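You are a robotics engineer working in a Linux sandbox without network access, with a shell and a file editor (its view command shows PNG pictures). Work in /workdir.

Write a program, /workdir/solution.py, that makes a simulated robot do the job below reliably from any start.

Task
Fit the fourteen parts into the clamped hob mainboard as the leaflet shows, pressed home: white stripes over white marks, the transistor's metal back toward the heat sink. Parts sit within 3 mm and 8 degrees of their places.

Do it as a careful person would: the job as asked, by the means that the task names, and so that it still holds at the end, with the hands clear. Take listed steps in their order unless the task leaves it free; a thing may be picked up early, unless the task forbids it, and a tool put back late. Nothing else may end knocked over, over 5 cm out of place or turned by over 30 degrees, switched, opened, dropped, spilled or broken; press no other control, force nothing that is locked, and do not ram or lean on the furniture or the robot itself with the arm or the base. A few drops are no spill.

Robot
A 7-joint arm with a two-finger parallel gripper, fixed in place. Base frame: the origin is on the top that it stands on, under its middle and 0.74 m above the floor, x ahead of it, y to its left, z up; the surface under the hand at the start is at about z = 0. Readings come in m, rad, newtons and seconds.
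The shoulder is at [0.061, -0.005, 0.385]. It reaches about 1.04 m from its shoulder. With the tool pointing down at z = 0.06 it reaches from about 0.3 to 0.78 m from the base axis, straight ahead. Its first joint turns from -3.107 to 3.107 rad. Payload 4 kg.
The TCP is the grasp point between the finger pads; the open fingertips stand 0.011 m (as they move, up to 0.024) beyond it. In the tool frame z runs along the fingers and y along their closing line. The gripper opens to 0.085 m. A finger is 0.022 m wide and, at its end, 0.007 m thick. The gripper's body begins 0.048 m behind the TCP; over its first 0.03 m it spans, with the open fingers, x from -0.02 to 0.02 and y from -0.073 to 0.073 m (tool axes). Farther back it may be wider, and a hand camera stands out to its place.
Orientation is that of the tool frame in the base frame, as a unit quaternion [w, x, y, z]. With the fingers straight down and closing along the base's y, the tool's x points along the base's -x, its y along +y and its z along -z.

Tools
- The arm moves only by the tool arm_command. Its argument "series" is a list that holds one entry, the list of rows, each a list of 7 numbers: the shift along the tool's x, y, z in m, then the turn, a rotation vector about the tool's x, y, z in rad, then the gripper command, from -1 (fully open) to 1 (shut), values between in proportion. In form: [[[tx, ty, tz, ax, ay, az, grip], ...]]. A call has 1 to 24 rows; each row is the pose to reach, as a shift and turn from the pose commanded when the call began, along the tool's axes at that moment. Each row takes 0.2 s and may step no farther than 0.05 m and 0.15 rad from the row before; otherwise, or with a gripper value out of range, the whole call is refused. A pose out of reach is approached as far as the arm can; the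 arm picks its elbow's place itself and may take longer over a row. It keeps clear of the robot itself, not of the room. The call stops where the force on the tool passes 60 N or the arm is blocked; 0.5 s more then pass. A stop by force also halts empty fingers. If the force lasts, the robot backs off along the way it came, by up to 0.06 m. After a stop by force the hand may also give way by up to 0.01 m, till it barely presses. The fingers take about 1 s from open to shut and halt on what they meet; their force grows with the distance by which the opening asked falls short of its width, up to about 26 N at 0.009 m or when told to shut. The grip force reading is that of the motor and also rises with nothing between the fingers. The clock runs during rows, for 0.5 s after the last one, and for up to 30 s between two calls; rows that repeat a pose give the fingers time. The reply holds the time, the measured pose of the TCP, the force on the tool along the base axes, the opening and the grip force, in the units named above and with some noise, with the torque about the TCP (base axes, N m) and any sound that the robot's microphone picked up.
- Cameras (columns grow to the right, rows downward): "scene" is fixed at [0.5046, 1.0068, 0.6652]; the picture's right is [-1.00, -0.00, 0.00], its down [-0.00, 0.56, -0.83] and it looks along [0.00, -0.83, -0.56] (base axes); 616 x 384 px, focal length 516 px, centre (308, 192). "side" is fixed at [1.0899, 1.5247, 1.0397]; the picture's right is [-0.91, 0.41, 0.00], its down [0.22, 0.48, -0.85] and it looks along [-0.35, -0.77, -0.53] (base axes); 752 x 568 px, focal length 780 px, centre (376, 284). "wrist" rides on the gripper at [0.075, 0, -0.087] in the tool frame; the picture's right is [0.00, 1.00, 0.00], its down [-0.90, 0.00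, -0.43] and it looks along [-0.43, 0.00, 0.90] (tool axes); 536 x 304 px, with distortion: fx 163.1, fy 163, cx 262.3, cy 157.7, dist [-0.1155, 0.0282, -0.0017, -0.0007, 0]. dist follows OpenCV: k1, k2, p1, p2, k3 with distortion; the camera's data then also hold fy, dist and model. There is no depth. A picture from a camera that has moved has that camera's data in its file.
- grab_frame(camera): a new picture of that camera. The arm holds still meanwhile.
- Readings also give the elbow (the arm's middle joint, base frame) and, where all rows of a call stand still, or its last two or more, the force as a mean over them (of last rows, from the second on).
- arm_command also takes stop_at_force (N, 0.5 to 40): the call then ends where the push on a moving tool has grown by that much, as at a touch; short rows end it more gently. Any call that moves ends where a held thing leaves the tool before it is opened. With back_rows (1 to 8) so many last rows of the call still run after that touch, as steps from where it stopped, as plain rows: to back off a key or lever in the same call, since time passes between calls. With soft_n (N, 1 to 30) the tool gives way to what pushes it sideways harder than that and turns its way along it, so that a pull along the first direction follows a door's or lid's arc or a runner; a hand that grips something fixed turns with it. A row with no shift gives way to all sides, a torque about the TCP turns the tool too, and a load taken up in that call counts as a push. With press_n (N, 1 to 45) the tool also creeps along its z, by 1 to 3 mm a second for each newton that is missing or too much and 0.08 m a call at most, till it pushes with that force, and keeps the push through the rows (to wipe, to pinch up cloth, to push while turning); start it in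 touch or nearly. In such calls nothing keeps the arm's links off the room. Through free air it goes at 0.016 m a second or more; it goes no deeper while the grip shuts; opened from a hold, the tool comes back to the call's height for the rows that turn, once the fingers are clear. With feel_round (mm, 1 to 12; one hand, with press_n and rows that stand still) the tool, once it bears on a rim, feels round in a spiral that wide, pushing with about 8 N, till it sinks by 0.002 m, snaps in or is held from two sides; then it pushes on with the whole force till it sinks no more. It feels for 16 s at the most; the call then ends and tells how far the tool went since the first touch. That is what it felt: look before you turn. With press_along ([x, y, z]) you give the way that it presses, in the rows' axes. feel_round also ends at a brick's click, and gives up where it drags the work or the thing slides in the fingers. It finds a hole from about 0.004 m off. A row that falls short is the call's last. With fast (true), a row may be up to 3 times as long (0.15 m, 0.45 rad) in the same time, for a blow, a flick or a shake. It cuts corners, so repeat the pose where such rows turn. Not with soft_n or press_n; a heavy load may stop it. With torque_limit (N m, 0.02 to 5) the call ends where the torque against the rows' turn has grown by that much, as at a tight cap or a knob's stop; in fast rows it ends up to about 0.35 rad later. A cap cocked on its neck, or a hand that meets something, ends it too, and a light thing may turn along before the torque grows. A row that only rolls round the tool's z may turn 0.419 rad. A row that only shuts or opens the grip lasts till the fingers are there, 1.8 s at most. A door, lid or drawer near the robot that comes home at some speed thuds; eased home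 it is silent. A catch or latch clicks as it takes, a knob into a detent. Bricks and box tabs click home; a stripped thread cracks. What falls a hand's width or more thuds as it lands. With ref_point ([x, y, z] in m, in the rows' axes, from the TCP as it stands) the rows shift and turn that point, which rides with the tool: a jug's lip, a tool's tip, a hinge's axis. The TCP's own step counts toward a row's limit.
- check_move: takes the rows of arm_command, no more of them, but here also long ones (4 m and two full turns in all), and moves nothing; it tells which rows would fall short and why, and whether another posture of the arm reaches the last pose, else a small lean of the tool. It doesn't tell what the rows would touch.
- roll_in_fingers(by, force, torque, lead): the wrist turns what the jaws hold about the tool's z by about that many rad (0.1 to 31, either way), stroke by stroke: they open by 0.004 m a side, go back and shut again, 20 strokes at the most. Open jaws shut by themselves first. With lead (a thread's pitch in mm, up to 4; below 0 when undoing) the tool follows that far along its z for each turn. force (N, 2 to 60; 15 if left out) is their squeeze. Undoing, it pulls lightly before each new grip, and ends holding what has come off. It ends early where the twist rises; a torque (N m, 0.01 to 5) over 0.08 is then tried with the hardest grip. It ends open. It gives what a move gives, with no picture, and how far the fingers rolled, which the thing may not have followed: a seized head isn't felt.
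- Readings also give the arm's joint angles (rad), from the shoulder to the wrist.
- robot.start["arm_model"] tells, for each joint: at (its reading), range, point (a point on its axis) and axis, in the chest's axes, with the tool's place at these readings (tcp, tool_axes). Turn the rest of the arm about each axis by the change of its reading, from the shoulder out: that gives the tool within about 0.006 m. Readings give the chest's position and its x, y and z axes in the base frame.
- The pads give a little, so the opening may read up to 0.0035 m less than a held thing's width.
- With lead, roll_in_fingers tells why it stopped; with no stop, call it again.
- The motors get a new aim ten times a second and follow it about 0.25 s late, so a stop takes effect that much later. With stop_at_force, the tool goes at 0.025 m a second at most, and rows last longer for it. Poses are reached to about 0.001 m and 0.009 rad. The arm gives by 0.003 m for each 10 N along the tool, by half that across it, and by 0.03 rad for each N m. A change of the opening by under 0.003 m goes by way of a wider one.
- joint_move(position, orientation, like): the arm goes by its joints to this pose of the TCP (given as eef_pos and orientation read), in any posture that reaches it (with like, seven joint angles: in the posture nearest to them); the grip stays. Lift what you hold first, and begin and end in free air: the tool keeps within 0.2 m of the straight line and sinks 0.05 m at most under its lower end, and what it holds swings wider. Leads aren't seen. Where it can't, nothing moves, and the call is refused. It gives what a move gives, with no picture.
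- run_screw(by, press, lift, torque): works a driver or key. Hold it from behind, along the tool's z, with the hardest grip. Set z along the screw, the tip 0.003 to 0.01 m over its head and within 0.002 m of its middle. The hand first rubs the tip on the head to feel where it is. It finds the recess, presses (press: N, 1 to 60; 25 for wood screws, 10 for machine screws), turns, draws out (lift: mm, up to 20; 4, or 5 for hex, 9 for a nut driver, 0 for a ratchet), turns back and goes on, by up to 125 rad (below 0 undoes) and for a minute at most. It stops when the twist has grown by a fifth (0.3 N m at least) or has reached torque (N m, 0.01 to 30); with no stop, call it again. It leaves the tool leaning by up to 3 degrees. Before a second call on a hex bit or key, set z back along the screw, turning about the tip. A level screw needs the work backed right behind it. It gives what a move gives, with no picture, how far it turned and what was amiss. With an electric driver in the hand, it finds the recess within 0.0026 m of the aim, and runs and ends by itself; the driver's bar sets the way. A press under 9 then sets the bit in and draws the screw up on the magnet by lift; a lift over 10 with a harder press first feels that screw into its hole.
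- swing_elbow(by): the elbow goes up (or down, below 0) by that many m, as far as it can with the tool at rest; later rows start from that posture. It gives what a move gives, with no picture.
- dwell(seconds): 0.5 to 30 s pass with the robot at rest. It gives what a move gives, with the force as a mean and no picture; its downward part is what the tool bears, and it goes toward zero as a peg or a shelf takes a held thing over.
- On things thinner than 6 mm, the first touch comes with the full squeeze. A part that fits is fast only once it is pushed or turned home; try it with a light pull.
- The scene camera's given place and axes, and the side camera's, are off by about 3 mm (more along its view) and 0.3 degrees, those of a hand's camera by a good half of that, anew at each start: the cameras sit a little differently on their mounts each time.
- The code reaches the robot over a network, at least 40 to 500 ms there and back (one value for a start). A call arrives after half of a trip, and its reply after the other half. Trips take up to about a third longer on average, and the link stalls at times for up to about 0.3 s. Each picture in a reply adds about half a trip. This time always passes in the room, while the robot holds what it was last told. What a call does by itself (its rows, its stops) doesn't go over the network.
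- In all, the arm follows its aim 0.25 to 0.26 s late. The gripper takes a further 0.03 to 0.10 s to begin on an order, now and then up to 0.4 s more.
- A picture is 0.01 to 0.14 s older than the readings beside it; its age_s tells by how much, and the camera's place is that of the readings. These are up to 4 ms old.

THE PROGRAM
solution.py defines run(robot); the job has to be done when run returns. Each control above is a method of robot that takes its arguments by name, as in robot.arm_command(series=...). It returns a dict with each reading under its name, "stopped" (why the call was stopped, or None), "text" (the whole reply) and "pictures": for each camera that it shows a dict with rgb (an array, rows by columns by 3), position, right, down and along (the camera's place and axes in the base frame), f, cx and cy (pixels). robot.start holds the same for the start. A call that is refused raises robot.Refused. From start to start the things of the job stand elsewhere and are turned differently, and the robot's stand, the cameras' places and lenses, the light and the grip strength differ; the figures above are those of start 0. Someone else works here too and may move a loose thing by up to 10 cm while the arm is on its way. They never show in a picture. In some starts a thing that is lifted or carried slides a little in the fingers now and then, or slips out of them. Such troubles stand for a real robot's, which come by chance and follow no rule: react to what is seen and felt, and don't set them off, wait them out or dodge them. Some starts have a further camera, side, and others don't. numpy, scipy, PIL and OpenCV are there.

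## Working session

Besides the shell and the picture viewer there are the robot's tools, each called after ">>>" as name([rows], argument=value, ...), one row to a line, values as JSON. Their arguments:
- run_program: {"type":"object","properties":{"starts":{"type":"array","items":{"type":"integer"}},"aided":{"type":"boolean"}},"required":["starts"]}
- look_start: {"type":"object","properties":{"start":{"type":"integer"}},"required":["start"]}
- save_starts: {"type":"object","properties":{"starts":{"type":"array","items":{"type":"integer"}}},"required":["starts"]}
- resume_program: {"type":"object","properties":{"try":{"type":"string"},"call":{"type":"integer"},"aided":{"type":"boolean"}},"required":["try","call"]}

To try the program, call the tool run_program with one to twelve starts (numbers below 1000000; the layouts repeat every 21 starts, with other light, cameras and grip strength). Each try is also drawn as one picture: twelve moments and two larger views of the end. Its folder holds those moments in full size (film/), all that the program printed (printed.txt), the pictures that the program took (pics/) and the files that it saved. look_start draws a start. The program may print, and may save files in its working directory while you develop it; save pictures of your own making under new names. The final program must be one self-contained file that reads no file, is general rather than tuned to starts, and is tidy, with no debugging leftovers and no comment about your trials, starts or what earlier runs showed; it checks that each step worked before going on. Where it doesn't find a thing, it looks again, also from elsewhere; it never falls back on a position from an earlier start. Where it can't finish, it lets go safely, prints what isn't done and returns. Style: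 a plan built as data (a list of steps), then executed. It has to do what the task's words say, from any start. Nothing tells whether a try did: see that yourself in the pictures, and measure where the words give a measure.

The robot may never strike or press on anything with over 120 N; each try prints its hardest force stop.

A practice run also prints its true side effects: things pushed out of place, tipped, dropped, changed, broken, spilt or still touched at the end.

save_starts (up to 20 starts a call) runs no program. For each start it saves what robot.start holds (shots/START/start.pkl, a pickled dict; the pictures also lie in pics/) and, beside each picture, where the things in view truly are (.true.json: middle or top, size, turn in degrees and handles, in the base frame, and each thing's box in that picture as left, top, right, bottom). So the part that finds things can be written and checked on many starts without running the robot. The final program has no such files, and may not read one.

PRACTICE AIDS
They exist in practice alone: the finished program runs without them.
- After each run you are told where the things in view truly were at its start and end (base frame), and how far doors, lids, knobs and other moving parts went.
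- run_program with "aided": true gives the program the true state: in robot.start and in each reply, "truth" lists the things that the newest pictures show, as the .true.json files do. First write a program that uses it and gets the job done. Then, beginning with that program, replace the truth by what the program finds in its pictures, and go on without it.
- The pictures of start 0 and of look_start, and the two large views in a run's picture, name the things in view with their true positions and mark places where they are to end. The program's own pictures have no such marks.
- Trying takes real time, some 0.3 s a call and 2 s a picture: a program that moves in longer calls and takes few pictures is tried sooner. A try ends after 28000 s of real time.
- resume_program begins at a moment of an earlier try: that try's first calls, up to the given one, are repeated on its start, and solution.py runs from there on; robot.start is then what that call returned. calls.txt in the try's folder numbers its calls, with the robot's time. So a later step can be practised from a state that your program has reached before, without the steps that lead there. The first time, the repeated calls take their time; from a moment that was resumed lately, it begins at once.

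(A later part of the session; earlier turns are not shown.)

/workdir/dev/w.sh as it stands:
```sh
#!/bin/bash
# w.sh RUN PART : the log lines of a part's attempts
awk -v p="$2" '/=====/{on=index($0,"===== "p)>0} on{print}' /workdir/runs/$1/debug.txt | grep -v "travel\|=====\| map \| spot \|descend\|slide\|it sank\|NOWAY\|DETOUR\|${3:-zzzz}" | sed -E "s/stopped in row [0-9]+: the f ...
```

```bash
cd /workdir && cat src/e_board.py src/c_arm.py
```

```text
# ---------------------------------------------------------------- pictures and the board

TABLE_GREEN = np.array([78, 116, 100], np.float32)
PAINTS = {  # colour beside that green, and the spreads of hue and of brightness
    'black': ((27, 27, 26), 0.045, 0.7), 'grey': ((80, 83, 84), 0.02, 0.55), 'white': ((135, 137, 130), 0.02, 0.55),
    'metal': ((80, 83, 77), 0.035, 0.6), 'brown': ((31, 24, 22), 0.04, 0.6), 'yellow': ((144, 123, 30), 0.05, 0.5),
    'copper': ((88, 60, 20), 0.09, 0.5), 'red': ((105, 35, 29), 0.08, 0.5), 'green': ((24, 62, 31), 0.07, 0.5),
    'brass': ((85, 68, 31), 0.07, 0.5), 'purple': ((68, 41, 94), 0.05, 0.5), 'blue': ((32, 54, 110), 0.06, 0.5),
}
BACKDROPS = {
    'table': ((60, 89, 76), 0.012, 0.55), 'pink': ((135, 92, 102), 0.02, 0.45), 'orange': ((142, 104, 42), 0.04, 0.4),
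    'slate': ((52, 54, 55), 0.025, 0.6), 'shade': ((44, 34, 36), 0.035, 0.6),
}
STRAY = 0.15


def likeness(colours, paint):
    """How much likelier these colours are under this paint than any colour is; STRAY stands for all that it misses."""
    if paint not in PAINTS | BACKDROPS:
        return np.ones(colours.shape[:-1], np.float32)
    colour, hue, brightness = (PAINTS | BACKDROPS)[paint]
    level = np.maximum(colours @ unit(colour).astype(np.float32), 1)
    spread = hue + 1.2 / level
    misfit = ((colours ** 2).sum(-1) / level ** 2 - 1) / spread ** 2 + (np.log(level / np.linalg.norm(colour)) / brightness) ** 2
    return STRAY + 0.15 / (spread ** 2 * brightness) / (1 + np.maximum(misfit, 0) / 5) ** 4


def contrast(likely, otherwise):
    return np.tanh(0.3 * np.log(likely / otherwise))


def purities(colours, behind):
    """For each paint, how far these colours may be taken for it rather than for another paint or the backdrop."""
    likely = {paint: likeness(colours, paint) for paint in PAINTS}
    best = np.maximum(np.max(list(likely.values()), 0) / 4, behind)
    return {paint: np.maximum(value - behind, 0) / (value + best) for paint, value in likely.items()}


def white_balance(rgb):
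    """The gains that bring the table in this picture to its standard green."""
    pixels = rgb.reshape(-1, 3).astype(np.float32)
    red, green, blue = pixels.T
    greenish = (green > 1.25 * red) & (green < 2 * red) & (green > 0.95 * blue) & (green < 1.5 * blue) & (green > 45)
    return TABLE_GREEN / np.median(pixels[greenish], 0) if greenish.sum() > 2000 else np.ones(3, np.float32)


@functools.lru_cache
def pixel_rays(shape, focal, centre, distortion):
    pixels = np.stack(np.meshgrid(np.arange(shape[1]), np.arange(shape[0])), -1).astype(float)
    matrix = np.array([[focal[0], 0, centre[0]], [0, focal[1], centre[1]], [0, 0, 1]])
    flat = cv2.undistortPointsIter(pixels.reshape(-1, 1, 2), matrix, np.array(distortion), None, None, (1, 30, 0))
    rays = np.dstack([flat.reshape(*shape, 2), np.ones(shape)])
    return (rays / np.linalg.norm(rays, axis=-1, keepdims=True)).astype(np.float32)


class Picture:
    def __init__(self, data, gains, hand=None):
        self.rgb, self.hand = (data['rgb'] * gains).astype(np.float32), [hand] if hand else []
        axes = Rotation.from_matrix(np.stack([data['right'], data['down'], data['along']], 1)).as_matrix()
        self.given = self.pose = frame(axes, data['position'])
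        self.focal, self.centre = (data['f'], data.get('fy', data['f'])), (data['cx'], data['cy'])
        self.distortion = tuple(map(float, data.get('dist', np.zeros(5))))
        self.rays = pixel_rays(self.rgb.shape[:2], self.focal, self.centre, self.distortion)

    def mounted(self, mount):
        """Correct the camera's given place by a shift and a turn in its own axes."""
        self.pose = self.given @ frame(turn(mount[3:]), mount[:3])
        return self

    def pixels(self, x, y, z):
        """The columns and rows of points given in the camera's axes."""
        ahead = (z > 0) & (x * x + y * y < 7 * z * z)
        x, y = (value / np.where(ahead, z, np.inf) for value in (x, y))
        k1, k2, p1, p2, k3 = self.distortion
        r2 = x * x + y * y
        gain = 1 + r2 * (k1 + r2 * (k2 + r2 * k3)) + 2 * (p1 * y + p2 * x)
        return (np.where(ahead, (x * gain + p2 * r2) * self.focal[0] + self.centre[0], -100),
                (y * gain + p1 * r2) * self.focal[1] + self.centre[1])

    def project(self, points):
        return np.stack(self.pixels(*np.moveaxis(apply(inverse(self.pose), points), -1, 0)), -1)

    def sample(self, points, image=None):
        """The picture's values at a grid of points in the room; not a number where it doesn't show them."""
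        pixels = self.project(points).astype(np.float32)
        values = cv2.remap(self.rgb if image is None else image.astype(np.float32), pixels, None, cv2.INTER_LINEAR)
        values[((pixels < 2) | (pixels > np.array(self.rgb.shape[1::-1]) - 3)).any(-1)] = np.nan
        return values

    def render(self, things, window=np.s_[:, :]):
        """The depths and the paints that these things and the hand would show."""
        eye, rays = self.pose[:3, 3], self.rays[window] @ self.pose[:3, :3].T.astype(np.float32)
        shape, rays = rays.shape[:2], rays.reshape(-1, 3)
        depth, paints = np.full(len(rays), 9, np.float32), np.full(len(rays), 'any', 'U6')
        for thing in [*things, *self.hand]:
            toward = apply(thing.pose, thing.centre) - eye
            reach = toward @ toward - thing.radius ** 2
            near = np.flatnonzero(rays @ toward > (np.sqrt(reach) if reach > 0 else -np.inf))
            if len(near):
                hits = thing.cast(apply(inverse(thing.pose), eye), rays[near] @ thing.pose[:3, :3])
                first = hits.min(0) < depth[near]
                depth[near[first]] = hits.min(0)[first]
                paints[near[first]] = np.array([solid.paint for solid in thing.solids])[hits[:, first].argmin(0)]
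        return depth.reshape(shape), paints.reshape(shape)


class Sheet:
    """A grid of cells on the x-y plane of a frame, centred on its origin."""

    def __init__(self, pose, size, cell):
        self.pose, self.cell = pose, cell
        self.count = np.round(np.array(size) / cell).astype(int)
        self.points = self.place(np.stack(np.meshgrid(*map(np.arange, self.count)), -1))

    def local(self, cells):
        return (np.asarray(cells) - (self.count - 1) / 2) * self.cell

    def place(self, cells):
        return self.local(cells) @ self.pose[:3, :2].T + self.pose[:3, 3]

    def cells(self, local):
        return np.asarray(local)[..., :2] / self.cell + (self.count - 1) / 2

    def peaks(self, votes, apart, count):
        """The highest votes and their cells, this far apart."""
        votes, found = votes.copy(), []
        for _ in range(count):
            _, vote, _, cell = cv2.minMaxLoc(votes)
            found.append((vote, cell))
            cv2.circle(votes, cell, int(apart / self.cell), -1, -1)
        return found

    def rectangles(self, evidence, size, rim, yaws, count=1):
        """Rectangles of this size with the most evidence inside and the least on a rim round them: (vote, pose)."""
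        votes, half = [], np.array(size) / 2
        reach = int((np.linalg.norm(half) + rim) / self.cell)
        grid = np.stack(np.meshgrid(*[np.arange(-reach, reach + 1) * self.cell] * 2), -1)
        for yaw in yaws:
            beyond = (np.abs(grid @ turn(yaw * Z)[:2, :2]) - half).max(-1)
            kernel = np.clip(-2 * beyond / self.cell, -1, 1) * (beyond < rim) * np.where(beyond < -rim, 0.3, 1)
            kernel = (kernel / np.abs(kernel).sum()).astype(np.float32)
            votes.append(cv2.filter2D(evidence.astype(np.float32), -1, kernel, borderType=cv2.BORDER_CONSTANT))
        best = np.argmax(votes, 0)
        return [(vote, frame(self.pose[:3, :3] @ turn(yaws[best[y, x]] * Z), self.place((x, y))))
                for vote, (x, y) in self.peaks(np.max(votes, 0), min(size), count)]


def find_rectangles(evidence, around, span, size, count=1, yaws=np.arange(-90, 90, 5) * DEG):
    """Seek rectangles in the plane of a frame, roughly and then finely; the best come first."""
    sheet, found = Sheet(around, span, 5 * MM), []
    for _, pose in sheet.rectangles(evidence(sheet.points), size, 15 * MM, yaws, count):
        close = Sheet(pose, np.add(size, 0.06), MM)
        found += close.rectangles(evidence(close.points), size, 6 * MM, np.arange(-4, 4.1, 0.5) * DEG)
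    return sorted(found, key=lambda item: -item[0])


def boards_in(picture, around, span):
    """Orange rectangles of the board's size, as (vote, pose), turned so that the white marks are in front."""
    def orange(points):
        red, green, blue = np.moveaxis(picture.sample(points), -1, 0)
        return np.where((red > green) & (green > 1.4 * blue) & (red > 45), 1, np.where(np.isnan(red), 0, -1))

    found = []
    for vote, pose in find_rectangles(orange, frame(at=(*around[:2], BOARD_TOP)), (span, span), BOARD_SIZE, 3):
        blue = np.nan_to_num(picture.sample(Sheet(pose, (0.216, 0.132), MM).points)[..., 2])
        backwards = blue[14:34, 130:172].mean() < blue[::-1, ::-1][14:34, 130:172].mean()
        found.append((vote, pose @ frame(turn(np.pi * backwards * Z))))
    return found


def holes_in(picture, board, holes, loose):
    """The numbers and pixels of the board's holes that this picture shows."""
    sheet = Sheet(board, (0.24, 0.13), 0.25 * MM)
    red = np.nan_to_num(picture.sample(sheet.points)[..., 0])
    usable = cv2.blur((red > 0.3 * np.percentile(red, 80)).astype(np.float32), (33, 33)) > 0.9
    level = np.log(np.maximum(red, 5))
    spots = (cv2.GaussianBlur(level, (0, 0), 1.6) - cv2.GaussianBlur(level, (0, 0), 4.8)) * usable
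    reach, best = 32 if loose else 6, (np.inf, None)
    for scale, yaw in lattice(np.linspace(0.95, 1.05, 13), np.linspace(-0.03, 0.03, 9)) if loose else [(1, 0)]:
        cells = sheet.cells(scale * holes @ turn(yaw * Z).T).round().astype(int)
        votes = sum(spots[y - reach:y + reach + 1, x - reach:x + reach + 1] for x, y in cells)
        if votes.min() < best[0]:
            best = votes.min(), cells + np.unravel_index(votes.argmin(), votes.shape)[::-1] - reach
    numbers, pixels = [], []
    offsets = np.stack(np.meshgrid(np.arange(-5, 6), np.arange(-5, 6)), -1)
    for number, (x, y) in enumerate(best[1]):
        window = spots[y - 5:y + 6, x - 5:x + 6]
        dx, dy = offsets.reshape(-1, 2)[window.argmin()]
        x, y = x + dx, y + dy
        if max(abs(dx), abs(dy)) < 5 and window.min() < -0.025 and usable[y - 8:y + 9, x - 8:x + 9].all():
            weight = np.maximum(window.min() / 2 - spots[y - 5:y + 6, x - 5:x + 6], 0)
            numbers.append(number)
            pixels.append(picture.project(sheet.place((x, y) + np.tensordot(weight, offsets, 2) / weight.sum())))
    return np.array(numbers, int), np.reshape(pixels, (-1, 2))


def calibrate(pictures, board, holes):
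    """The board's pose, the hand camera's mounting error, and the share of the holes that agree with them."""
    def unpack(values):
        return frame(turn(values[2] * Z), (*values[:2], BOARD_TOP)), values[3:]

    def residuals(values):
        pose, mount = unpack(values)
        misses = [(picture.mounted(mount).project(apply(pose, holes[numbers])) - pixels).ravel()
                  for picture, (numbers, pixels) in zip(pictures, seen)]
        return np.concatenate([mount / [0.01, 0.01, 0.02, 0.015, 0.015, 0.015], *misses])

    values = np.r_[board[:2, 3], np.arctan2(board[1, 0], board[0, 0]), np.zeros(6)]
    for loose in (True, True, False):
        board, mount = unpack(values)
        seen = [holes_in(picture.mounted(mount), board, holes, loose) for picture in pictures]
        values = least_squares(residuals, values, loss='soft_l1', f_scale=0.3, x_scale='jac').x
    misses = np.linalg.norm(residuals(values)[6:].reshape(-1, 2), axis=1)
    return *unpack(values), (misses < 0.7).sum() / (len(holes) * len(pictures))


# ---------------------------------------------------------------- the arm

STROKE = 0.085
LOOK_OPENING = 0.02
STIFFNESS = 2300
DOWNWARD = np.diag([1.0, -1.0, -1.0])


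def fingertip(width):
    """How far the fingertips stand beyond the TCP at this opening."""
    link = 0.05715
    return 0.011 + link * (np.sqrt(1 - (width / 2 / link - 0.1045) ** 2) - 0.769)


def grip_for(opening):
    return float(np.clip(1 - 2 * opening / STROKE, -1, 1))


class Kinematics:
    def __init__(self, start):
        model, chest = start['arm_model'], np.array(start['chest position'])
        self.zero, self.limits = np.array(model['at']), np.array(model['range'])
        self.points = np.array(model['point']) + chest
        self.axes = np.array([unit(axis) for axis in model['axis']])
        self.tool = frame(Rotation.from_matrix(np.array(model['tool_axes']).T).as_matrix(), model['tcp'] + chest)
        self.skew = np.array([np.cross(np.eye(3), axis) for axis in self.axes])
        tool, points, _ = self.forward(np.zeros(7))
        self.shoulder = np.array([*points[0, :2], points[1, 2]])
        self.upper, self.lower, self.hand = np.diff([*points[[1, 3, 5], 2], tool[2, 3]])

    def forward(self, joints):
        delta = (np.asarray(joints) - self.zero)[:, None, None]
        turns = np.eye(3) + np.sin(delta) * self.skew + (1 - np.cos(delta)) * self.skew @ self.skew
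        R, t, points, axes = np.eye(3), np.zeros(3), np.empty((7, 3)), np.empty((7, 3))
        for i in range(7):
            points[i], axes[i] = R @ self.points[i] + t, R @ self.axes[i]
            R = R @ turns[i]
            t = points[i] - R @ self.points[i]
        return frame(R, t) @ self.tool, points, axes

    def margin(self, joints):
        return np.minimum(joints - self.limits[:, 0], self.limits[:, 1] - joints).min(-1)

    def postures(self, T):
        """Postures with the elbow up that put the tool at T, as (ease, joints), the easiest first."""
        reach = T[:3, 3] - self.hand * T[:3, 2] - self.shoulder
        length = np.linalg.norm(reach)
        if not 0.262 < length < self.upper + self.lower - 0.012 or np.hypot(*reach[:2]) < 0.15:
            return []
        ahead = reach / length
        up = unit(Z - ahead * ahead[2])
        cosine = (self.upper ** 2 + length ** 2 - self.lower ** 2) / (2 * self.upper * length)
        found = []
        for swivel in (0, 0.35, -0.35, 0.7, -0.7):
            arm = cosine * ahead + np.sqrt(1 - cosine ** 2) * turn(swivel * ahead) @ up
            forearm = (reach - self.upper * arm) / self.lower
            j1, j2 = np.arctan2(arm[1], arm[0]), np.arccos(arm[2])
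            R = turn(j1 * Z) @ turn(j2 * Y)
            x, y, z = R.T @ forearm
            j3, j4 = -np.arctan2(y, x), np.arccos(np.clip(z, -1, 1))
            W = (R @ turn(-j3 * Z) @ turn(j4 * Y)).T @ T[:3, :3] @ np.diag([-1, -1, 1])
            for side in (1, -1):
                j5, j6 = -np.arctan2(side * W[1, 2], side * W[0, 2]), side * np.arccos(np.clip(W[2, 2], -1, 1))
                j7 = -np.arctan2(side * W[2, 1], -side * W[2, 0])
                joints = np.array([j1, j2, j3, j4, j5, j6, j7])
                room = self.margin(joints)
                if room > 0.08 and abs(j5) < 2.1:
                    found.append((min(room, 0.5) - 0.3 * abs(swivel) - 0.03 * abs(j5), joints))
        return sorted(found, key=lambda item: -item[0])

    def track(self, joints, poses):
        """The posture in which the least joint motion through these poses ends, or None if it meets a limit."""
        for T in poses:
            for _ in range(6):
                tool, points, axes = self.forward(joints)
                miss = np.r_[T[:3, 3] - tool[:3, 3], 0.3 * cv2.Rodrigues(T[:3, :3] @ tool[:3, :3].T)[0].ravel()]
                if np.linalg.norm(miss) < 2 * MM:
                    break
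                jacobian = np.vstack([np.cross(axes, tool[:3, 3] - points).T, 0.3 * axes.T])
                step = jacobian.T @ np.linalg.solve(jacobian @ jacobian.T + 1e-4 * np.eye(6), miss)
                joints = joints + step * min(1, 0.25 / np.abs(step).max())
            if self.margin(joints) < 0.04 or np.linalg.norm(miss) > 5 * MM or points[3, 2] < 0.36:
                return None
        return joints

    def ease(self, T):
        found = self.postures(T)
        return found[0][0] if found else -np.inf

    def bearing(self, T):
        """A pose as azimuth, radius, height, lean and roll about the arm's column."""
        x, y = T[:2, 3] - self.shoulder[:2]
        azimuth = np.arctan2(y, x)
        R = turn(-azimuth * Z) @ T[:3, :3]
        lean = swing(-Z, R[:, 2])
        level = lean.T @ R
        return np.array([azimuth, np.hypot(x, y), T[2, 3], *turn_vector(lean)[:2], np.arctan2(level[1, 0], level[0, 0])])

    def pose(self, bearing):
        azimuth, radius, height, lean_x, lean_y, roll = bearing
        R = turn(azimuth * Z) @ turn([lean_x, lean_y, 0]) @ turn(roll * Z) @ DOWNWARD
        return frame(R, [*(self.shoulder[:2] + radius * np.array([np.cos(azimuth), np.sin(azimuth)])), height])


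class Arm:
    def __init__(self, robot):
        self.robot, self.kinematics, self.grip, self.snapped = robot, Kinematics(robot.start), -1.0, False
        self.read(robot.start)
        self.aim = self.pose

    def read(self, reply):
        w, x, y, z = reply['orientation']
        self.pose = frame(Rotation.from_quat([x, y, z, w]).as_matrix(), reply['eef_pos'])
        self.joints, self.force = np.array(reply['joint angles']), np.array(reply.get('mean force', reply['force']))
        self.width, self.stopped, self.reply = reply['width'], reply['stopped'], reply
        heard = str(reply.get('heard'))
        self.snapped = (self.snapped or 'snap' in heard) and heard.rfind('pop') <= heard.rfind('snap')

    def rows(self, poses, grips):
        steps = [inverse(self.aim) @ T for T in poses]
        return [[*map(float, S[:3, 3]), *map(float, turn_vector(S[:3, :3])), float(g)] for S, g in zip(steps, grips)]

    def follow(self, poses, grips=None, **options):
        """Run the tool through these poses; tells whether it got to the last one."""
        grips = [self.grip] * len(poses) if grips is None else grips
        for i in range(0, len(poses), 22):
            batch, width = poses[i:i + 22], self.width
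            self.read(self.robot.arm_command(series=[self.rows(batch, grips[i:i + 22])], **options))
            self.aim, self.grip = batch[-1], grips[i + len(batch) - 1]
            short = 'out of reach' in self.reply['text']
            if self.stopped or short or 'press_n' in options:
                self.aim = self.pose
            if 'left the tool' in str(self.stopped) and (self.grip < 1 or abs(self.width - width) < 2 * MM):
                k = i + int(np.argmin([np.dot(gap(T, self.pose), (1, 0.2)) for T in batch]))
                onto = self.line(self.aim, poses[k])
                return self.follow(onto + poses[k + 1:], [grips[k]] * len(onto) + grips[k + 1:], **options)
            if self.stopped or short:
                return False
        return True

    def line(self, start, end, step=0.045, angle=0.13):
        distance, turning = gap(start, end)
        count = max(1, int(np.ceil(max(distance / step, turning / angle))))
        return [between(start, end, (k + 1) / count) for k in range(count)]

    def move(self, T, step=0.045, rest=1, **options):
        return self.follow(self.line(self.aim, T, step) + [T] * rest, **options)

    def open_to(self, width, wait=0):
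        self.follow([self.aim] * (1 + wait), [grip_for(width)] * (1 + wait))

    def rest(self):
        """Wait until the tool has caught up with its aim; tells whether it is about there."""
        for _ in range(3):
            before = self.pose
            if gap(before, self.aim)[0] > 1.8 * MM:
                self.follow([self.aim])
            if gap(before, self.pose)[0] < 0.5 * MM:
                break
        away = gap(self.pose, self.aim)[0]
        self.aim = self.pose if away > 2.5 * MM else self.aim
        return away < 0.015

    def rise(self, height):
        """Go straight up, also past a stop."""
        goal = shifted(self.aim, Z * height)
        if height > 0 and not self.move(goal, step=0.008 if height < 0.07 else 0.03, rest=0):
            self.move(shifted(self.aim, Z * max(goal[2, 3] - self.aim[2, 3], 0)), step=0.008, rest=0)

    def ease_off(self, push=0.0):
        """Give way to the forces on the tool, but for this push downward."""
        force = np.array(self.reply['force'])
        for _ in range(3):
            excess = force - push * Z
            if np.abs(excess).max() < 1.2:
                break
            self.move(shifted(self.aim, 0.85 * excess * (np.abs(excess) > 0.8) / STIFFNESS), rest=2)
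            force = self.force

    def press(self, force, rows=7, shift=0 * Z, **options):
        """Push straight down, moving sideways by this shift; tells whether something has snapped home."""
        self.follow([shifted(self.aim, shift)] * rows, press_n=force, press_along=(-self.aim[2, :3]).tolist(), **options)
        return self.snapped

    def miss(self, T, point):
        return apply(T, point) - apply(self.pose, point)

    def steer(self, T, point, **options):
        """Move so that this point of the tool comes to where it is at T; a slight turn is left as it is."""
        twist = turn_vector(T[:3, :3] @ self.pose[:3, :3].T)
        aim = turned(self.aim, twist * (np.linalg.norm(twist) > 0.016), apply(self.aim, point))
        return self.move(shifted(aim, self.miss(T, point)), **options)

    def jump(self, T, joints):
        x, y, z, w = map(float, Rotation.from_matrix(T[:3, :3]).as_quat())
        try:
            self.read(self.robot.joint_move(position=T[:3, 3].tolist(), orientation=[w, x, y, z], like=joints.tolist()))
        except self.robot.Refused:
            return False
        self.aim = self.pose
        return not self.stopped
```

```bash
cd /workdir && cat src/g_travel.py; dev/w.sh 021_start4 "grey capacitor" "hover\|NO VIEW" | head -90
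```

```text
# ---------------------------------------------------------------- travelling and looking

def route(arm, goal, joints, obstacles, points, calm=0):
    """Tool poses from the arm's aim up, across and down to the goal, turning as the joints would on the way there.

    On a calm route the tool stands upright and at an easy reach for most of the way."""
    kinematics = arm.kinematics
    start, end = kinematics.bearing(arm.aim), kinematics.bearing(goal)

    def attitude(share):
        T = kinematics.forward(arm.joints + share * (joints - arm.joints))[0]
        return turn(-kinematics.bearing(T)[0] * Z) @ T[:3, :3]

    first, last = (turn_vector(attitude(share).T @ turn(-bearing[0] * Z) @ T[:3, :3])
                   for share, bearing, T in ((0, start, arm.aim), (1, end, goal)))
    length = max(gap(arm.aim, goal)[0], 0.2 * np.abs(joints - arm.joints).max()) + 0.3 * calm
    shares, path = np.linspace(0, 1, 3 + int(length / 0.015)), []
    for share in shares:
        bearing = start + share * (end - start)
        T = kinematics.pose(bearing)
        T[:3, :3] = turn(bearing[0] * Z) @ attitude(share) @ turn(first + share * (last - first))
        bearing, weight = kinematics.bearing(T), calm * min(1, 4 * share, 4 - 4 * share)
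        bearing[1] += weight * (np.clip(bearing[1], 0.38, 0.62) - bearing[1])
        bearing[3:5] *= 1 - weight
        path.append(obstacles.above(kinematics.pose(bearing), points, min(0.035, 0.009 + 0.4 * length * min(share, 1 - share))))
    heights = np.array([T[2, 3] for T in path])
    for i, T in enumerate(path):
        T[2, 3] = (heights - 0.015 * np.maximum(np.abs(np.arange(len(path)) - i) - 2, 0)).max()
    rising = arm.line(arm.aim, path[0], 0.02) + [path[0]] if path[0][2, 3] > arm.aim[2, 3] + MM else []
    poses = [path[0]]
    for T, ahead in zip(path[1:], path[2:] + [None]):
        if ahead is None or len(arm.line(poses[-1], ahead, 0.04)) > 1:
            poses += arm.line(poses[-1], T, 0.04)
    if path[-1][2, 3] > goal[2, 3] + MM:
        poses += [path[-1]] * 2 + arm.line(path[-1], goal, 0.015)
    return rising, poses[1:] + [goal] * 2


def detour(arm, goal, joints, obstacles, points):
    """Postures that lead by the joints from above the arm's aim to above the goal, clear of the obstacles."""
    kinematics = arm.kinematics
    for lifts in sorted(lattice(*[(0, 0.04, 0.09, 0.16, 0.26)] * 2), key=sum):
        tops = [obstacles.above(shifted(T, lift * Z), points, 0.03) for T, lift in zip((arm.aim, goal), lifts)]
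        first, last = (kinematics.track(posture, arm.line(T, top)) for posture, T, top in zip((arm.joints, joints), (arm.aim, goal), tops))
        if first is not None and last is not None:
            postures = np.linspace(first, last, 4 * int(np.ceil(np.abs(last - first).max() / 0.8 + 0.01)) + 1)
            if all(obstacles.clearance(apply(kinematics.forward(posture)[0], points), 0.03, 2) > 0.022 for posture in postures):
                return tops[0], postures[4::4]
    return None


def travel(arm, goal, obstacles, opening=None, load=(), onward=()):
    """Take the tool to the goal clear of the obstacles, setting the opening on the way; tells whether it is there."""
    kinematics = arm.kinematics
    openings = [arm.width] if opening is None else np.linspace(arm.width, opening, 4)
    points = np.vstack([HAND, *map(finger_points, openings), np.reshape(load, (-1, 3))])
    grip = arm.grip if opening is None else grip_for(opening)

    def sound(joints, poses):
        reached = kinematics.track(joints, [*poses, *onward])
        return reached is not None and abs(reached[4]) < 2.4 and abs(reached[2]) < 1.2 and kinematics.margin(reached) > 0.07

    def postures():
        found = [item for item in kinematics.postures(goal) if sound(item[1], [goal])]
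        return [joints for _, joints in sorted(found, key=lambda item: np.linalg.norm(item[1] - arm.joints) - 6 * item[0])]

    for calm, joints in itertools.product((0, 0.6, 1), postures()[:3]):
        rising, poses = route(arm, goal, joints, obstacles, points, calm)
        if max(T[2, 3] for T in poses) < max(arm.aim[2, 3], goal[2, 3], 0.2) + 0.2 and sound(arm.joints, rising + poses):
            debug('travel', calm, len(poses), arm.joints.round(2), joints.round(2))
            if arm.follow(rising + poses, [arm.grip] * len(rising) + [grip] * len(poses)):
                return arm.rest()
            debug('SHORT', arm.joints.round(2), arm.reply['text'][:200])
            if arm.stopped:
                return False
            break
    for joints in postures():
        if plan := detour(arm, goal, joints, obstacles, points):
            debug('DETOUR', len(plan[1]), plan[0][2, 3].round(2), arm.joints.round(2), joints.round(2))
            arm.move(plan[0], step=0.03)
            if all(arm.jump(kinematics.forward(posture)[0], posture) for posture in plan[1]):
                rising, poses = route(arm, goal, joints, obstacles, points)
                if arm.follow(rising + poses, [arm.grip] * len(rising) + [grip] * len(poses)):
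                    return arm.rest()
            if arm.stopped:
                return False
    debug('NOWAY', (arm.aim, arm.joints, goal, points, list(onward), obstacles.back, obstacles.half, arm.width) if 'Fake' in str(type(arm.robot)) else len(postures()))
    return False


def viewpoint(arm, camera, target, direction, radius, distances, obstacles):
    """A tool pose from which the hand camera sees this ball from about that direction, as close as may be."""
    options = []
    ways = [unit(turn(swerve * Z) @ direction + steeper * Z)
            for swerve in (0, 0.5, -0.5) for steeper in (0, 0.6, 2)]
    if direction[2] > 0.95:
        ways = [direction] + [unit(Z + lean * turn(angle * Z) @ X) for angle in np.arange(8) * np.pi / 4 for lean in (0.3, 0.7)]
    for yaw, pitch in lattice(np.arange(16) * np.pi / 8, np.array([-15, 0, 18, 34]) * DEG):
        R = turn(yaw * Z) @ turn(pitch * Y) @ DOWNWARD
        effort = 0.12 * gap(frame(R), arm.aim)[1]
        for way in ways:
            x, y, z = -way @ R @ camera[:3, :3]
            for distance in distances:
                extent = np.arctan(radius / distance)
                if z > 0.5 and abs(np.arctan(x / z)) < min(0.67, 1 - extent) and extent - 0.8 < np.arctan(y / z) < 0.1 - extent:
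                    cost = np.log(distance) + 1.2 * np.arccos(min(way @ direction, 1)) + effort + 0.2 * abs(x / z)
                    options.append((cost, R, target + distance * way))
    sight = np.linspace(0.25, 1, 12)[:, None]
    for _, R, eye in sorted(options, key=lambda option: option[0]):
        T = frame(R, eye - R @ camera[:3, 3])
        if arm.kinematics.ease(T) > 0.15 and obstacles.shortfall(T, [LOOK_OPENING], 0.014, 0.018) <= 0 \
                and obstacles.distances(target + sight * (eye - target) + 0.004 * Z).min(initial=1) > -0.002:
            return T
    return None

#466 inspect 3 (0.6,0.65,0.029,False,at [-194.6,-206.9,9.5] up [0,1,0] yaw -133,ERR [-0.8,-0.2,-0.5] dyaw 0 tilt 89/90)
#466 move plug_in 9.7 3.5 0.032 0.004 [[-1,0,0],[0,-0.6,-0.8]] at [20,0,35] up [0,0,1] yaw 0
#472 shut 0.032 0.032 [ 0.360 -0.296 -0.331] [ 0.03 -0.03 0.25]
#477 DROPPED [0.198,-0.24,0.038],yaw: -153,tilt: 180,foot_top_z: [0.02,0.056]}
#479 !! test drop
#488 FOUND at [32,-41.6,35] up [0,0,1] yaw -154 ERR [-0.4,-0.4,-6] dyaw 178 tilt 0/180
#498 inspect 3 (0.29,0.36,0.016,False,at [32,-42.1,35] up [0,0,-1] yaw 27,ERR [-0.4,0.1,0] dyaw 0 tilt 180/180)
#504 inspect 5 (0.25,0.25,0.002,False,at [31.8,-42.2,35] up [0,0,1] yaw -153,ERR [-0.2,0.3,-6] dyaw 179 tilt 0/180)
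#504 move plug_in 12.1 4.2 0.032 0.004 [[-1,0,0],[0,0.3,-1]] at [20,0,35] up [0,0,1] yaw 180
#511 shut 0.032 0.032 [-0.290 0.134 -0.868] [ 0.17 -0.25 0.09]
#514 inhand [0.1 0.5 5.8] dyaw 0 tilt 180 toolz [-0. -0.3 -1. ] match
#517 touch [0.9 0.1 0.3] True
#521 pressed [1.9 0.9 0.1] [-0.7 0.1 8.6] 0.01 False
#541 inhand [0. 1. 6.] dyaw 0 tilt 180 toolz [-0. -0.3 -1. ] match
#544 down [ 0.380 -0.560 0.1 ] [0.6 0.1 0.3] touch
#546 !! the pins do not find their holes
#553 inspect 3 (0.29,0.36,0.022,False,at [31.6,-41.6,35] up [0,0,-1] yaw 27,ERR [-1,0.6,0] dyaw 0 tilt 180/180)
#560 inspect 5 (0.26,0.25,0.002,False,at [31.4,-41.6,35] up [0,0,1] yaw -155,ERR [-0.8,0.6,-6] dyaw 177 tilt 0/180)
#560 move plug_in 11.7 4.2 0.032 0.004 [[1,0,0],[0,0.3,-1]] at [20,0,35] up [0,0,1] yaw 180
#568 shut 0.032 0.032 [-0.176 -1.176 -0.268] [0.23 0. 0.27]
#571 inhand [-0.4 -1. 5.9] dyaw 1 tilt 180 toolz [ 0. 0.3 -1. ] match
#574 touch [-0. -0.3 0.3] True
#578 pressed [-1.2 1.6 0.1] [-0.3 0.4 8.1] 0.0 False
#597 inhand [-0.3 -0.9 5.7] dyaw 0 tilt 180 toolz [-0. 0.3 -1. ] match
#600 down [0.031 0.007 0.3 ] [ 0.4 -0.3 0.7] touch
#602 !! the pins do not find their holes
#611 inspect 3 (0.25,0.3,0.012,False,at [31.3,-41.5,35] up [0,0,-1] yaw 24,ERR [-0.7,0.5,0] dyaw 0 tilt 179/180)
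#616 inspect 5 (0.24,0.29,0.011,False,at [31.3,-41.4,35] up [0,0,1] yaw -156,ERR [-0.7,0.4,-6] dyaw 178 tilt 0/180)
#616 move plug_in 11.6 4.3 0.019 0.004 [[0,1,0],[0,0,-1]] at [20,0,35] up [0,0,1] yaw 0
#623 shut 0.019 0.019 [-0.000 -0.022 -0.657] [-0.09 0.22 0.27]
#628 inhand [ 0.5 -0. 6.4] dyaw 0 tilt 180 toolz [ 0. 0. -1.] match
#631 touch [-0.1 0.6 -0.2] True
#635 pressed [ 0.5 -0.2 -0.3] [0.1 0.6 8. ] -0.02 False
#656 inhand [ 0.4 -0. 6.1] dyaw 0 tilt 180 toolz [ 0. 0. -1.] match
#660 down [ 1.409 -0.320 -0.3 ] [0.7 0.3 0.7] touch
#662 !! the pins do not find their holes
#697 errors []
#697 SURVEY 1789.5 10 [] 63
#704 inspect 3 (0.23,0.23,0.007,False,at [30.5,-42.3,35] up [0,0,-1] yaw 25,ERR [-0.8,1.3,0] dyaw 1 tilt 180/180)
#709 inspect 5 (0.25,0.27,0.006,False,at [30.1,-41.8,35] up [0,0,-1] yaw 23,ERR [-0.5,0.8,0] dyaw 0 tilt 180/180)
#709 move set_down 7.6 3.5 0.032 0.004 [[1,0,0],[0,0.8,0.6]] at [-225,-165,9.5] up [0,-1,0] yaw 150
#711 !! it has been moved
#719 inspect 3 (0.29,0.35,0.017,False,at [30.5,-41.8,35] up [0,0,-1] yaw 24,ERR [-0.9,0.8,0] dyaw 0 tilt 180/180)
#724 inspect 5 (0.26,0.31,0,False,at [30.1,-41.9,35] up [0,0,1] yaw -156,ERR [-0.5,0.9,-6] dyaw 179 tilt 0/180)
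#724 move plug_in 11.6 4.3 0.019 0.004 [[0,-1,0],[0,0,-1]] at [20,0,35] up [0,0,1] yaw 0
#731 shut 0.019 0.019 [ 0.035 0.242 -0.457] [0.08 0.15 0.14]
#736 inhand [-0.2 0.5 5.5] dyaw 0 tilt 180 toolz [-0. 0. -1.] match
#739 touch [-0.3 0.5 0.1] True
#743 pressed [-0.4 1.7 0.1] [ 0.1 -0.3 8.1] -0.01 False
#765 inhand [0.2 0.2 5.8] dyaw 0 tilt 180 toolz [-0. -0. -1.] match
#769 down [0.198 1.178 0.1 ] [ 0.4 -0.1 0.6] touch
#771 !! the pins do not find their holes
#779 inspect 3 (0.3,0.34,0.009,False,at [30.5,-43.9,35] up [0,0,-1] yaw 24,ERR [-0.9,0.9,0] dyaw 0 tilt 180/180)
#784 inspect 5 (0.25,0.29,0.003,False,at [30,-43.8,35] up [0,0,1] yaw -157,ERR [-0.4,0.8,-6] dyaw 178 tilt 0/180)
#784 move plug_in 11.0 4.1 0.019 0.004 [[0,-1,0],[-0.5,0,-0.9]] at [20,0,35] up [0,0,1] yaw 180
#792 shut 0.018 0.019 [-0.093 0.033 -0.133] [0.24 0.1 0.08]
#795 inhand [ 0.4 -0.1 6.4] dyaw 0 tilt 179 toolz [ 0. -0.5 -0.9] match -0.084
#798 touch [ 0.7 -0.4 0.2] True
#802 pressed [-0. -1.2 -0.1] [-0.1 -0. 7.7] 0.0 False
#826 inhand [0.3 0.3 6.3] dyaw 0 tilt 180 toolz [ 0. -0.5 -0.9] match -0.045
#829 down [ 0.212 -0.531 0. ] [-0.9 -0.4 -0.1] touch
#831 !! the pins do not find their holes
#841 inspect 3 (0.26,0.26,0.016,False,at [30.5,-43.8,35] up [0,0,-1] yaw 22,ERR [-0.9,0.8,0] dyaw 0 tilt 180/180)
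#847 inspect 5 (0.27,0.28,0.003,False,at [30.4,-43.8,35] up [0,0,-1] yaw 22,ERR [-0.7,0.9,0] dyaw 0 tilt 180/180)
#847 move set_down 7.2 3.9 0.019 0.004 [[0,-1,0],[0.8,0,0.6]] at [-225,-165,16] up [-1,0,0] yaw -119
#853 shut 0.018 0.019 [ 0.332 -0.226 -0.166] [-0.32 0.09 0.06]
#859 down [ 0.724 0.364 -0.168] [-0.1 -0.1 0. ] touch
#868 inspect 3 (0.65,0.73,0.042,False,at [-225.1,-165.6,16] up [-1,0,0] yaw -121,ERR [-0.7,-0.2,0] dyaw -1 tilt 89/90)
#868 move plug_in 10.5 4.0 0.019 0.004 [[0,-1,0],[0.6,0,-0.8]] at [20,0,35] up [0,0,1] yaw 0
#876 shut 0.019 0.019 [ 0.294 -0.046 -0.376] [-0.11 -0.02 0.17]
#880 inhand [ 0.2 -0.1 -0.6] dyaw 0 tilt 0 toolz [ 0. 0.6 -0.8] match
#883 touch [-0.1 0.2 7.5] True
#884 firm [0.1 0.2 0.9] 
```

```bash
cd /workdir && cat dev/lib.py dev/srch.py dev/insp.py; cat dev/x5.py; cat /tmp/r.py /tmp/c.py /tmp/np.py
```

```text
import sys,pickle,glob,time,os
os.environ['OPENBLAS_NUM_THREADS']='1'; os.environ['OMP_NUM_THREADS']='1'
for f in sorted(glob.glob('/workdir/src/[a-z]_*.py')): exec(compile(open(f).read(),f,'exec'))
cv2.setNumThreads(1)
np.set_printoptions(precision=4,suppress=True,linewidth=200,legacy='1.25')
exec([l for l in open('/workdir/dev/dbg.py') if l.startswith('TN')][0])
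def debug(*a): pass
RUNS=sorted(glob.glob('/workdir/runs/00[89]_*'),key=lambda r:int(r.split('start')[1])%21)
def load(run):
    L=pickle.load(open(run+'/log.pkl','rb')); gains=white_balance(np.vstack([e['pic']['rgb'] for e in L[:2]]))
    for e in L: e['P']=Picture(e['pic'],gains,Thing(hand_solids(e['width']),e['tool']))
    return L
def truth_of(L,name,i):
    for e in L[i::-1]+L[i:]:
        for t in e['truth']:
            if t['name']==name: return t
def scenery(L,board):
    out=[Thing(board_solids(),board)]; seen=[]
    for e in L:
        for t in e['truth']:
            if 'pink' in t['name'] and not any(np.linalg.norm(np.subtract(t['centre'],s))<0.05 for s in seen):
                seen.append(t['centre']); out.append(Thing([block('pink',190,146,0,14)],frame(turn(t['yaw']*DEG*Z),(*t['centre'][:2],board[2,3]-0.02))))
            if t['name']=='leaflet' and abs(apply(inverse(board),t['centre'])[0])<0.2 and not any(np.linalg.norm(np.subtract(t['centre'],s))<0.05 for s in seen):
                seen.append(t['centre']); out.append(Thing([Solid('any',[(-96,0),(96,0),(39,265)],-210,210,0)],frame(turn(t['yaw']*DEG*Z),(*t['centre'][:2],board[2,3]-0.02))))
    return out
def overlay(P,part,pose,size=200,others=[]):
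    c=apply(pose,part.centre); v=c-P.pose[:3,3]; z=unit(v); x=unit(np.cross(z,Z)) if z[2]>-0.99 else unit(np.cross(z,X)); y=np.cross(z,x)
    s=Sheet(frame(np.stack([x,y,z],1),c),(2.6*part.radius,)*2,2.6*part.radius/size)
    im=np.clip(255*(np.nan_to_num(P.sample(s.points))/200).clip(0)**0.75,0,255).astype(np.uint8)
    eye=apply(inverse(pose),P.pose[:3,3]); h=part.cast(eye,apply(inverse(pose),s.points.reshape(-1,3))-eye)
    lab=np.where(np.isfinite(h.min(0)),np.array([part.paints.index(q.paint) for q in part.solids])[h.argmin(0)]+1,0).reshape(size,size).astype(np.uint8)
    edge=(cv2.dilate(lab,np.ones((2,2)))!=cv2.erode(lab,np.ones((2,2)))); im[edge]=im[edge]*0.4+np.array([255,0,255])*0.6
    return im
def sheet(tiles,cols,name='v/a.png'):
    tiles=list(tiles)
    while len(tiles)%cols: tiles.append(np.zeros_like(tiles[0]))
    cv2.imwrite(name,np.vstack([np.hstack(tiles[i:i+cols]) for i in range(0,len(tiles),cols)])[...,::-1])

exec(''.join(l for l in open('/workdir/dev/dbg.py') if l.startswith('def pose_text')))

def note(*a): pass
def inhand(*a): pass
def truth_text(*a): return ''
def truth_off(*a): return 0
def tag(p,j): return p

import json
class Run:
    """A program run's pictures and notes."""
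    def __init__(s,name):
        s.L,s.N=pickle.load(open(f'/workdir/runs/{name}/log.pkl','rb'))
        fs=sorted(glob.glob(f'/workdir/runs/{name}/pics/*_wrist.png'),key=lambda f:int(f.split('/')[-1].split('_')[0]))[1:]
        s.files=dict(zip([i+1 for i,(n,k,r) in enumerate(s.L) if n=='grab_frame'],fs)); s.start=int(name.split('start')[1])
    def state(s,call):
        r=[r for n,k,r in s.L[:call] if 'eef_pos' in r][-1]; w,x,y,z=r['orientation']
        return frame(Rotation.from_quat([x,y,z,w]).as_matrix(),r['eef_pos']),r['width']
    def note(s,call): return ([n for n in s.N if n['call']<=call] or s.N[:1])[-1]
    def picture(s,call):
        call=min(s.files,key=lambda c:abs(c-call)); n=s.note(call); f=s.files[call]; d=json.load(open(f[:-3]+'json')); d['rgb']=cv2.imread(f)[...,::-1]
        T,w=s.state(call); return Picture(d,n['gains'],Thing(hand_solids(w),T)).mounted(n['mount'])
    def scene(s,call): return scene_of(s.note(call))
def layout(k):
    n=pickle.load(open(f'/workdir/v/scene{k}.pkl','rb')); return scene_of(n),n['start']
def scene_of(n):
        S=Scene(); S.board.pose=n['board']; S.table=Thing([Solid('table',n['table'][0]/MM,-30,0)],n['table'][1])
        S.foams=[Thing(foam_solids(),p) for p in n['foams']]; S.clutter=n['clutter']
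        S.tall[1:]=[Thing([block('any',3000,100,0,900,y=n['wall'][1]/MM)],n['tall'][1]),Thing(leaflet_solids(),n['tall'][2])]
        for p in S.parts: p.pose,p.fitted=n['poses'][p.name]
        return S
# srch.py RUNPREFIX.. : re-run the recorded searches
exec(open('/workdir/dev/lib.py').read())
from multiprocessing import Pool
def one(a):
    global debug
    name,i=a; R=Run(name); n=R.N[i]; S=scene_of(n); p=[p for p in S.parts if p.name==n['part']][0]; pics=[R.picture(m[0]) for m in n['pics']]
    if not pics: return name,n['call'],None
    log=[]; debug=lambda *a: log.append(a)
    p.pose=None; p.handled=n.get('handled',True); t=n['truth'].get(TN[p.name])
    place=n.get('around')
    if place is None:
        A=[np.eye(3)-np.outer(P.pose[:3,2],P.pose[:3,2]) for P in pics]; place=np.r_[np.mean([P.pose[:2,3] for P in pics],0),0.02]
    p.lost_at=place; t0=time.time()
    S.spot(pics,[p],0.22,place,(0.4,0.4),(5,14,23,32) if p.handled else (5,))
    err=t and p.pose is not None and ((apply(p.pose,p.centre)-t['centre'])*1000).round(0).tolist()
    return name,n['call'],p.name,len(pics),'%.0fs'%(time.time()-t0),'true',t and (apply(inverse(S.floor()),t['centre'])*1000).round().tolist(),t and t['tilt'],'err',err,log[-1][2] if os.environ.get('V') or not err or np.linalg.norm(err)>8 else ''
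J=[(r,i) for a in sys.argv[1:] for d in sorted(glob.glob(f'/workdir/runs/{a}*')) if os.path.exists(d+'/log.pkl') for r in [d.split('/')[-1]] for i,n in enumerate(pickle.load(open(d+'/log.pkl','rb'))[1]) if n['kind']=='search']
with Pool(2) as pool:
    for o in pool.imap(one,J): print(*o,flush=True)
# insp.py PART RUNPREFIX.. : re-run the recorded inspections of a part
exec(open('/workdir/dev/lib.py').read())
from multiprocessing import Pool
def one(a):
    name,i=a; R=Run(name); n=R.N[i]; S=scene_of(n); p=[p for p in S.parts if p.name==n['part']][0]; pics=[R.picture(m[0]) for m in n['pics']]
    if p.pose is None or not pics: return name,n['call'],None
    g=S.judge(p,apply(p.pose,p.middle),pics,5); t=n['truth'].get(TN[p.name])
    if g is None: return name,n['call'],None
    return name,n['call'],len(pics),round(g.fit,2),round(g.match,2),round(g.lead,3),pose_text(S,p,g.pose),t and (((apply(g.pose,p.centre)-t['centre'])*1000).round(1).tolist(),round((np.arctan2(g.pose[1,0],g.pose[0,0])/DEG-t['yaw']+90)%360-90)),'MISTAKEN' if g.match<0.45 and S.mistaken(p,g,pics) else ''
J=[(r,i) for a in sys.argv[2:] for d in sorted(glob.glob(f'/workdir/runs/{a}*')) for r in [d.split('/')[-1]] for i,n in enumerate(pickle.load(open(d+'/log.pkl','rb'))[1]) if n['kind']=='inspect' and n['part'].startswith(sys.argv[1])]
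with Pool(2) as pool:
    for o in pool.imap(one,J): print(*o,flush=True)

import random
ATTEMPTS=9; SURVEYS=3
_carry=Job.carry
def carry(self,part,held,pose):
    if not hasattr(self,'rng'): self.rng=np.random.default_rng(int(abs(self.scene.board.pose[0,3])*1e6)); self.dropped=set()
    onboard=np.linalg.norm((pose-self.scene.board.pose)[:2,3])<0.11 and pose[2,3]>0.018
    if onboard and part.name not in self.dropped and self.scene.parts.index(part)>0:
        self.dropped.add(part.name)
        if self.rng.random()<(0.3 if self.scene.parts.index(part)<6 else 0.65):
            off=np.r_[self.rng.uniform(-1,1,2)*(0.04,0.035),0]
            goal=shifted(pose,self.scene.board.pose[:3,:3]@(off-0.25*part.seat))@inverse(held)
            self.approach(goal,self.scene.obstacles([part]),load=apply(held,part.skin))
            self.arm.rise(self.rng.uniform(0,0.015))
            self.arm.open_to(min(self.arm.width+0.014,STROKE),wait=2)
            debug('DROPPED',part.name,TRUTH.get(TN[part.name]))
            part.lose(self.arm.pose[:3,3]); self.arm.rise(0.02); self.arm.open_to(LOOK_OPENING)
            raise Trouble('test drop')
    return _carry(self,part,held,pose)
Job.carry=carry
_search=Job.search
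def search(self,part):
    try: _search(self,part)
    except Trouble:
        debug('NOTFOUND',part.name,TRUTH.get(TN[part.name]) and (apply(inverse(self.scene.floor()),TRUTH[TN[part.name]]['centre']),TRUTH[TN[part.name]]['tilt'])); raise
    debug('FOUND',part.name,pose_text(self.scene,part,part.pose),truth_text(self.scene,part,part.pose))
Job.search=search
import pickle,sys
import numpy as np
np.set_printoptions(precision=4,suppress=True,linewidth=200)
LOG,NOTES=pickle.load(open(f'/workdir/runs/{sys.argv[1]}/log.pkl','rb'))
for i in range(int(sys.argv[2]),int(sys.argv[3])+1):
    n,k,r=LOG[i]
    t=[x for x in r.get('truth',[]) if sys.argv[4] in x['name']]
    o={a:b for a,b in k.items() if a not in('series','press_along')}
    print(i,n,len(k['series'][0]) if 'series' in k else '',np.array(k['series'][0][-1])*[1000,1000,1000,1,1,1,1] if 'series' in k else '',o,np.array(r.get('eef_pos',[0]))*1000,r.get('force'),r.get('mean force'),r.get('width'),r.get('heard'),str(r.get('stopped'))[:50],[(x['centre'],x['tilt'],x['yaw']) for x in t])
exec(open('/workdir/dev/lib.py').read())
# can insertions: truth of the part relative to its seat, call by call
R=Run(sys.argv[1]); a,b=int(sys.argv[2]),int(sys.argv[3]); S=R.scene(a); p=[p for p in S.parts if sys.argv[4] in p.name][0]; seat=S.seats(p)[0]
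for i in range(a,b+1):
    n,k,r=R.L[i]
    if n=='grab_frame': continue
    t=[x for x in r.get('truth',[]) if x['name']==TN[p.name]]
    o={a:b for a,b in k.items() if a not in('series','press_along')}
    print(i,list(o.items()),'tool',(apply(inverse(seat),r['eef_pos'])*1000).round(1),'F',(np.array(r['force'])@seat[:3,:3]).round(1),'w',r['width'],r.get('heard') or '',[((apply(inverse(seat),x['centre'])-p.centre)*1000).round().astype(int).tolist()+[x['tilt'],round((x['yaw']-np.arctan2(seat[1,0],seat[0,0])/DEG+180)%360-180)] for x in t])
exec(open('/workdir/dev/lib.py').read())
R=Run(sys.argv[1]); a,b=int(sys.argv[2]),int(sys.argv[3])
cs=[c for c in R.files if a<=c<=b]; print(cs)
sheet([np.clip(255*(R.picture(c).rgb/200).clip(0)**0.75,0,255).astype(np.uint8) for c in cs[:6]],2)
```

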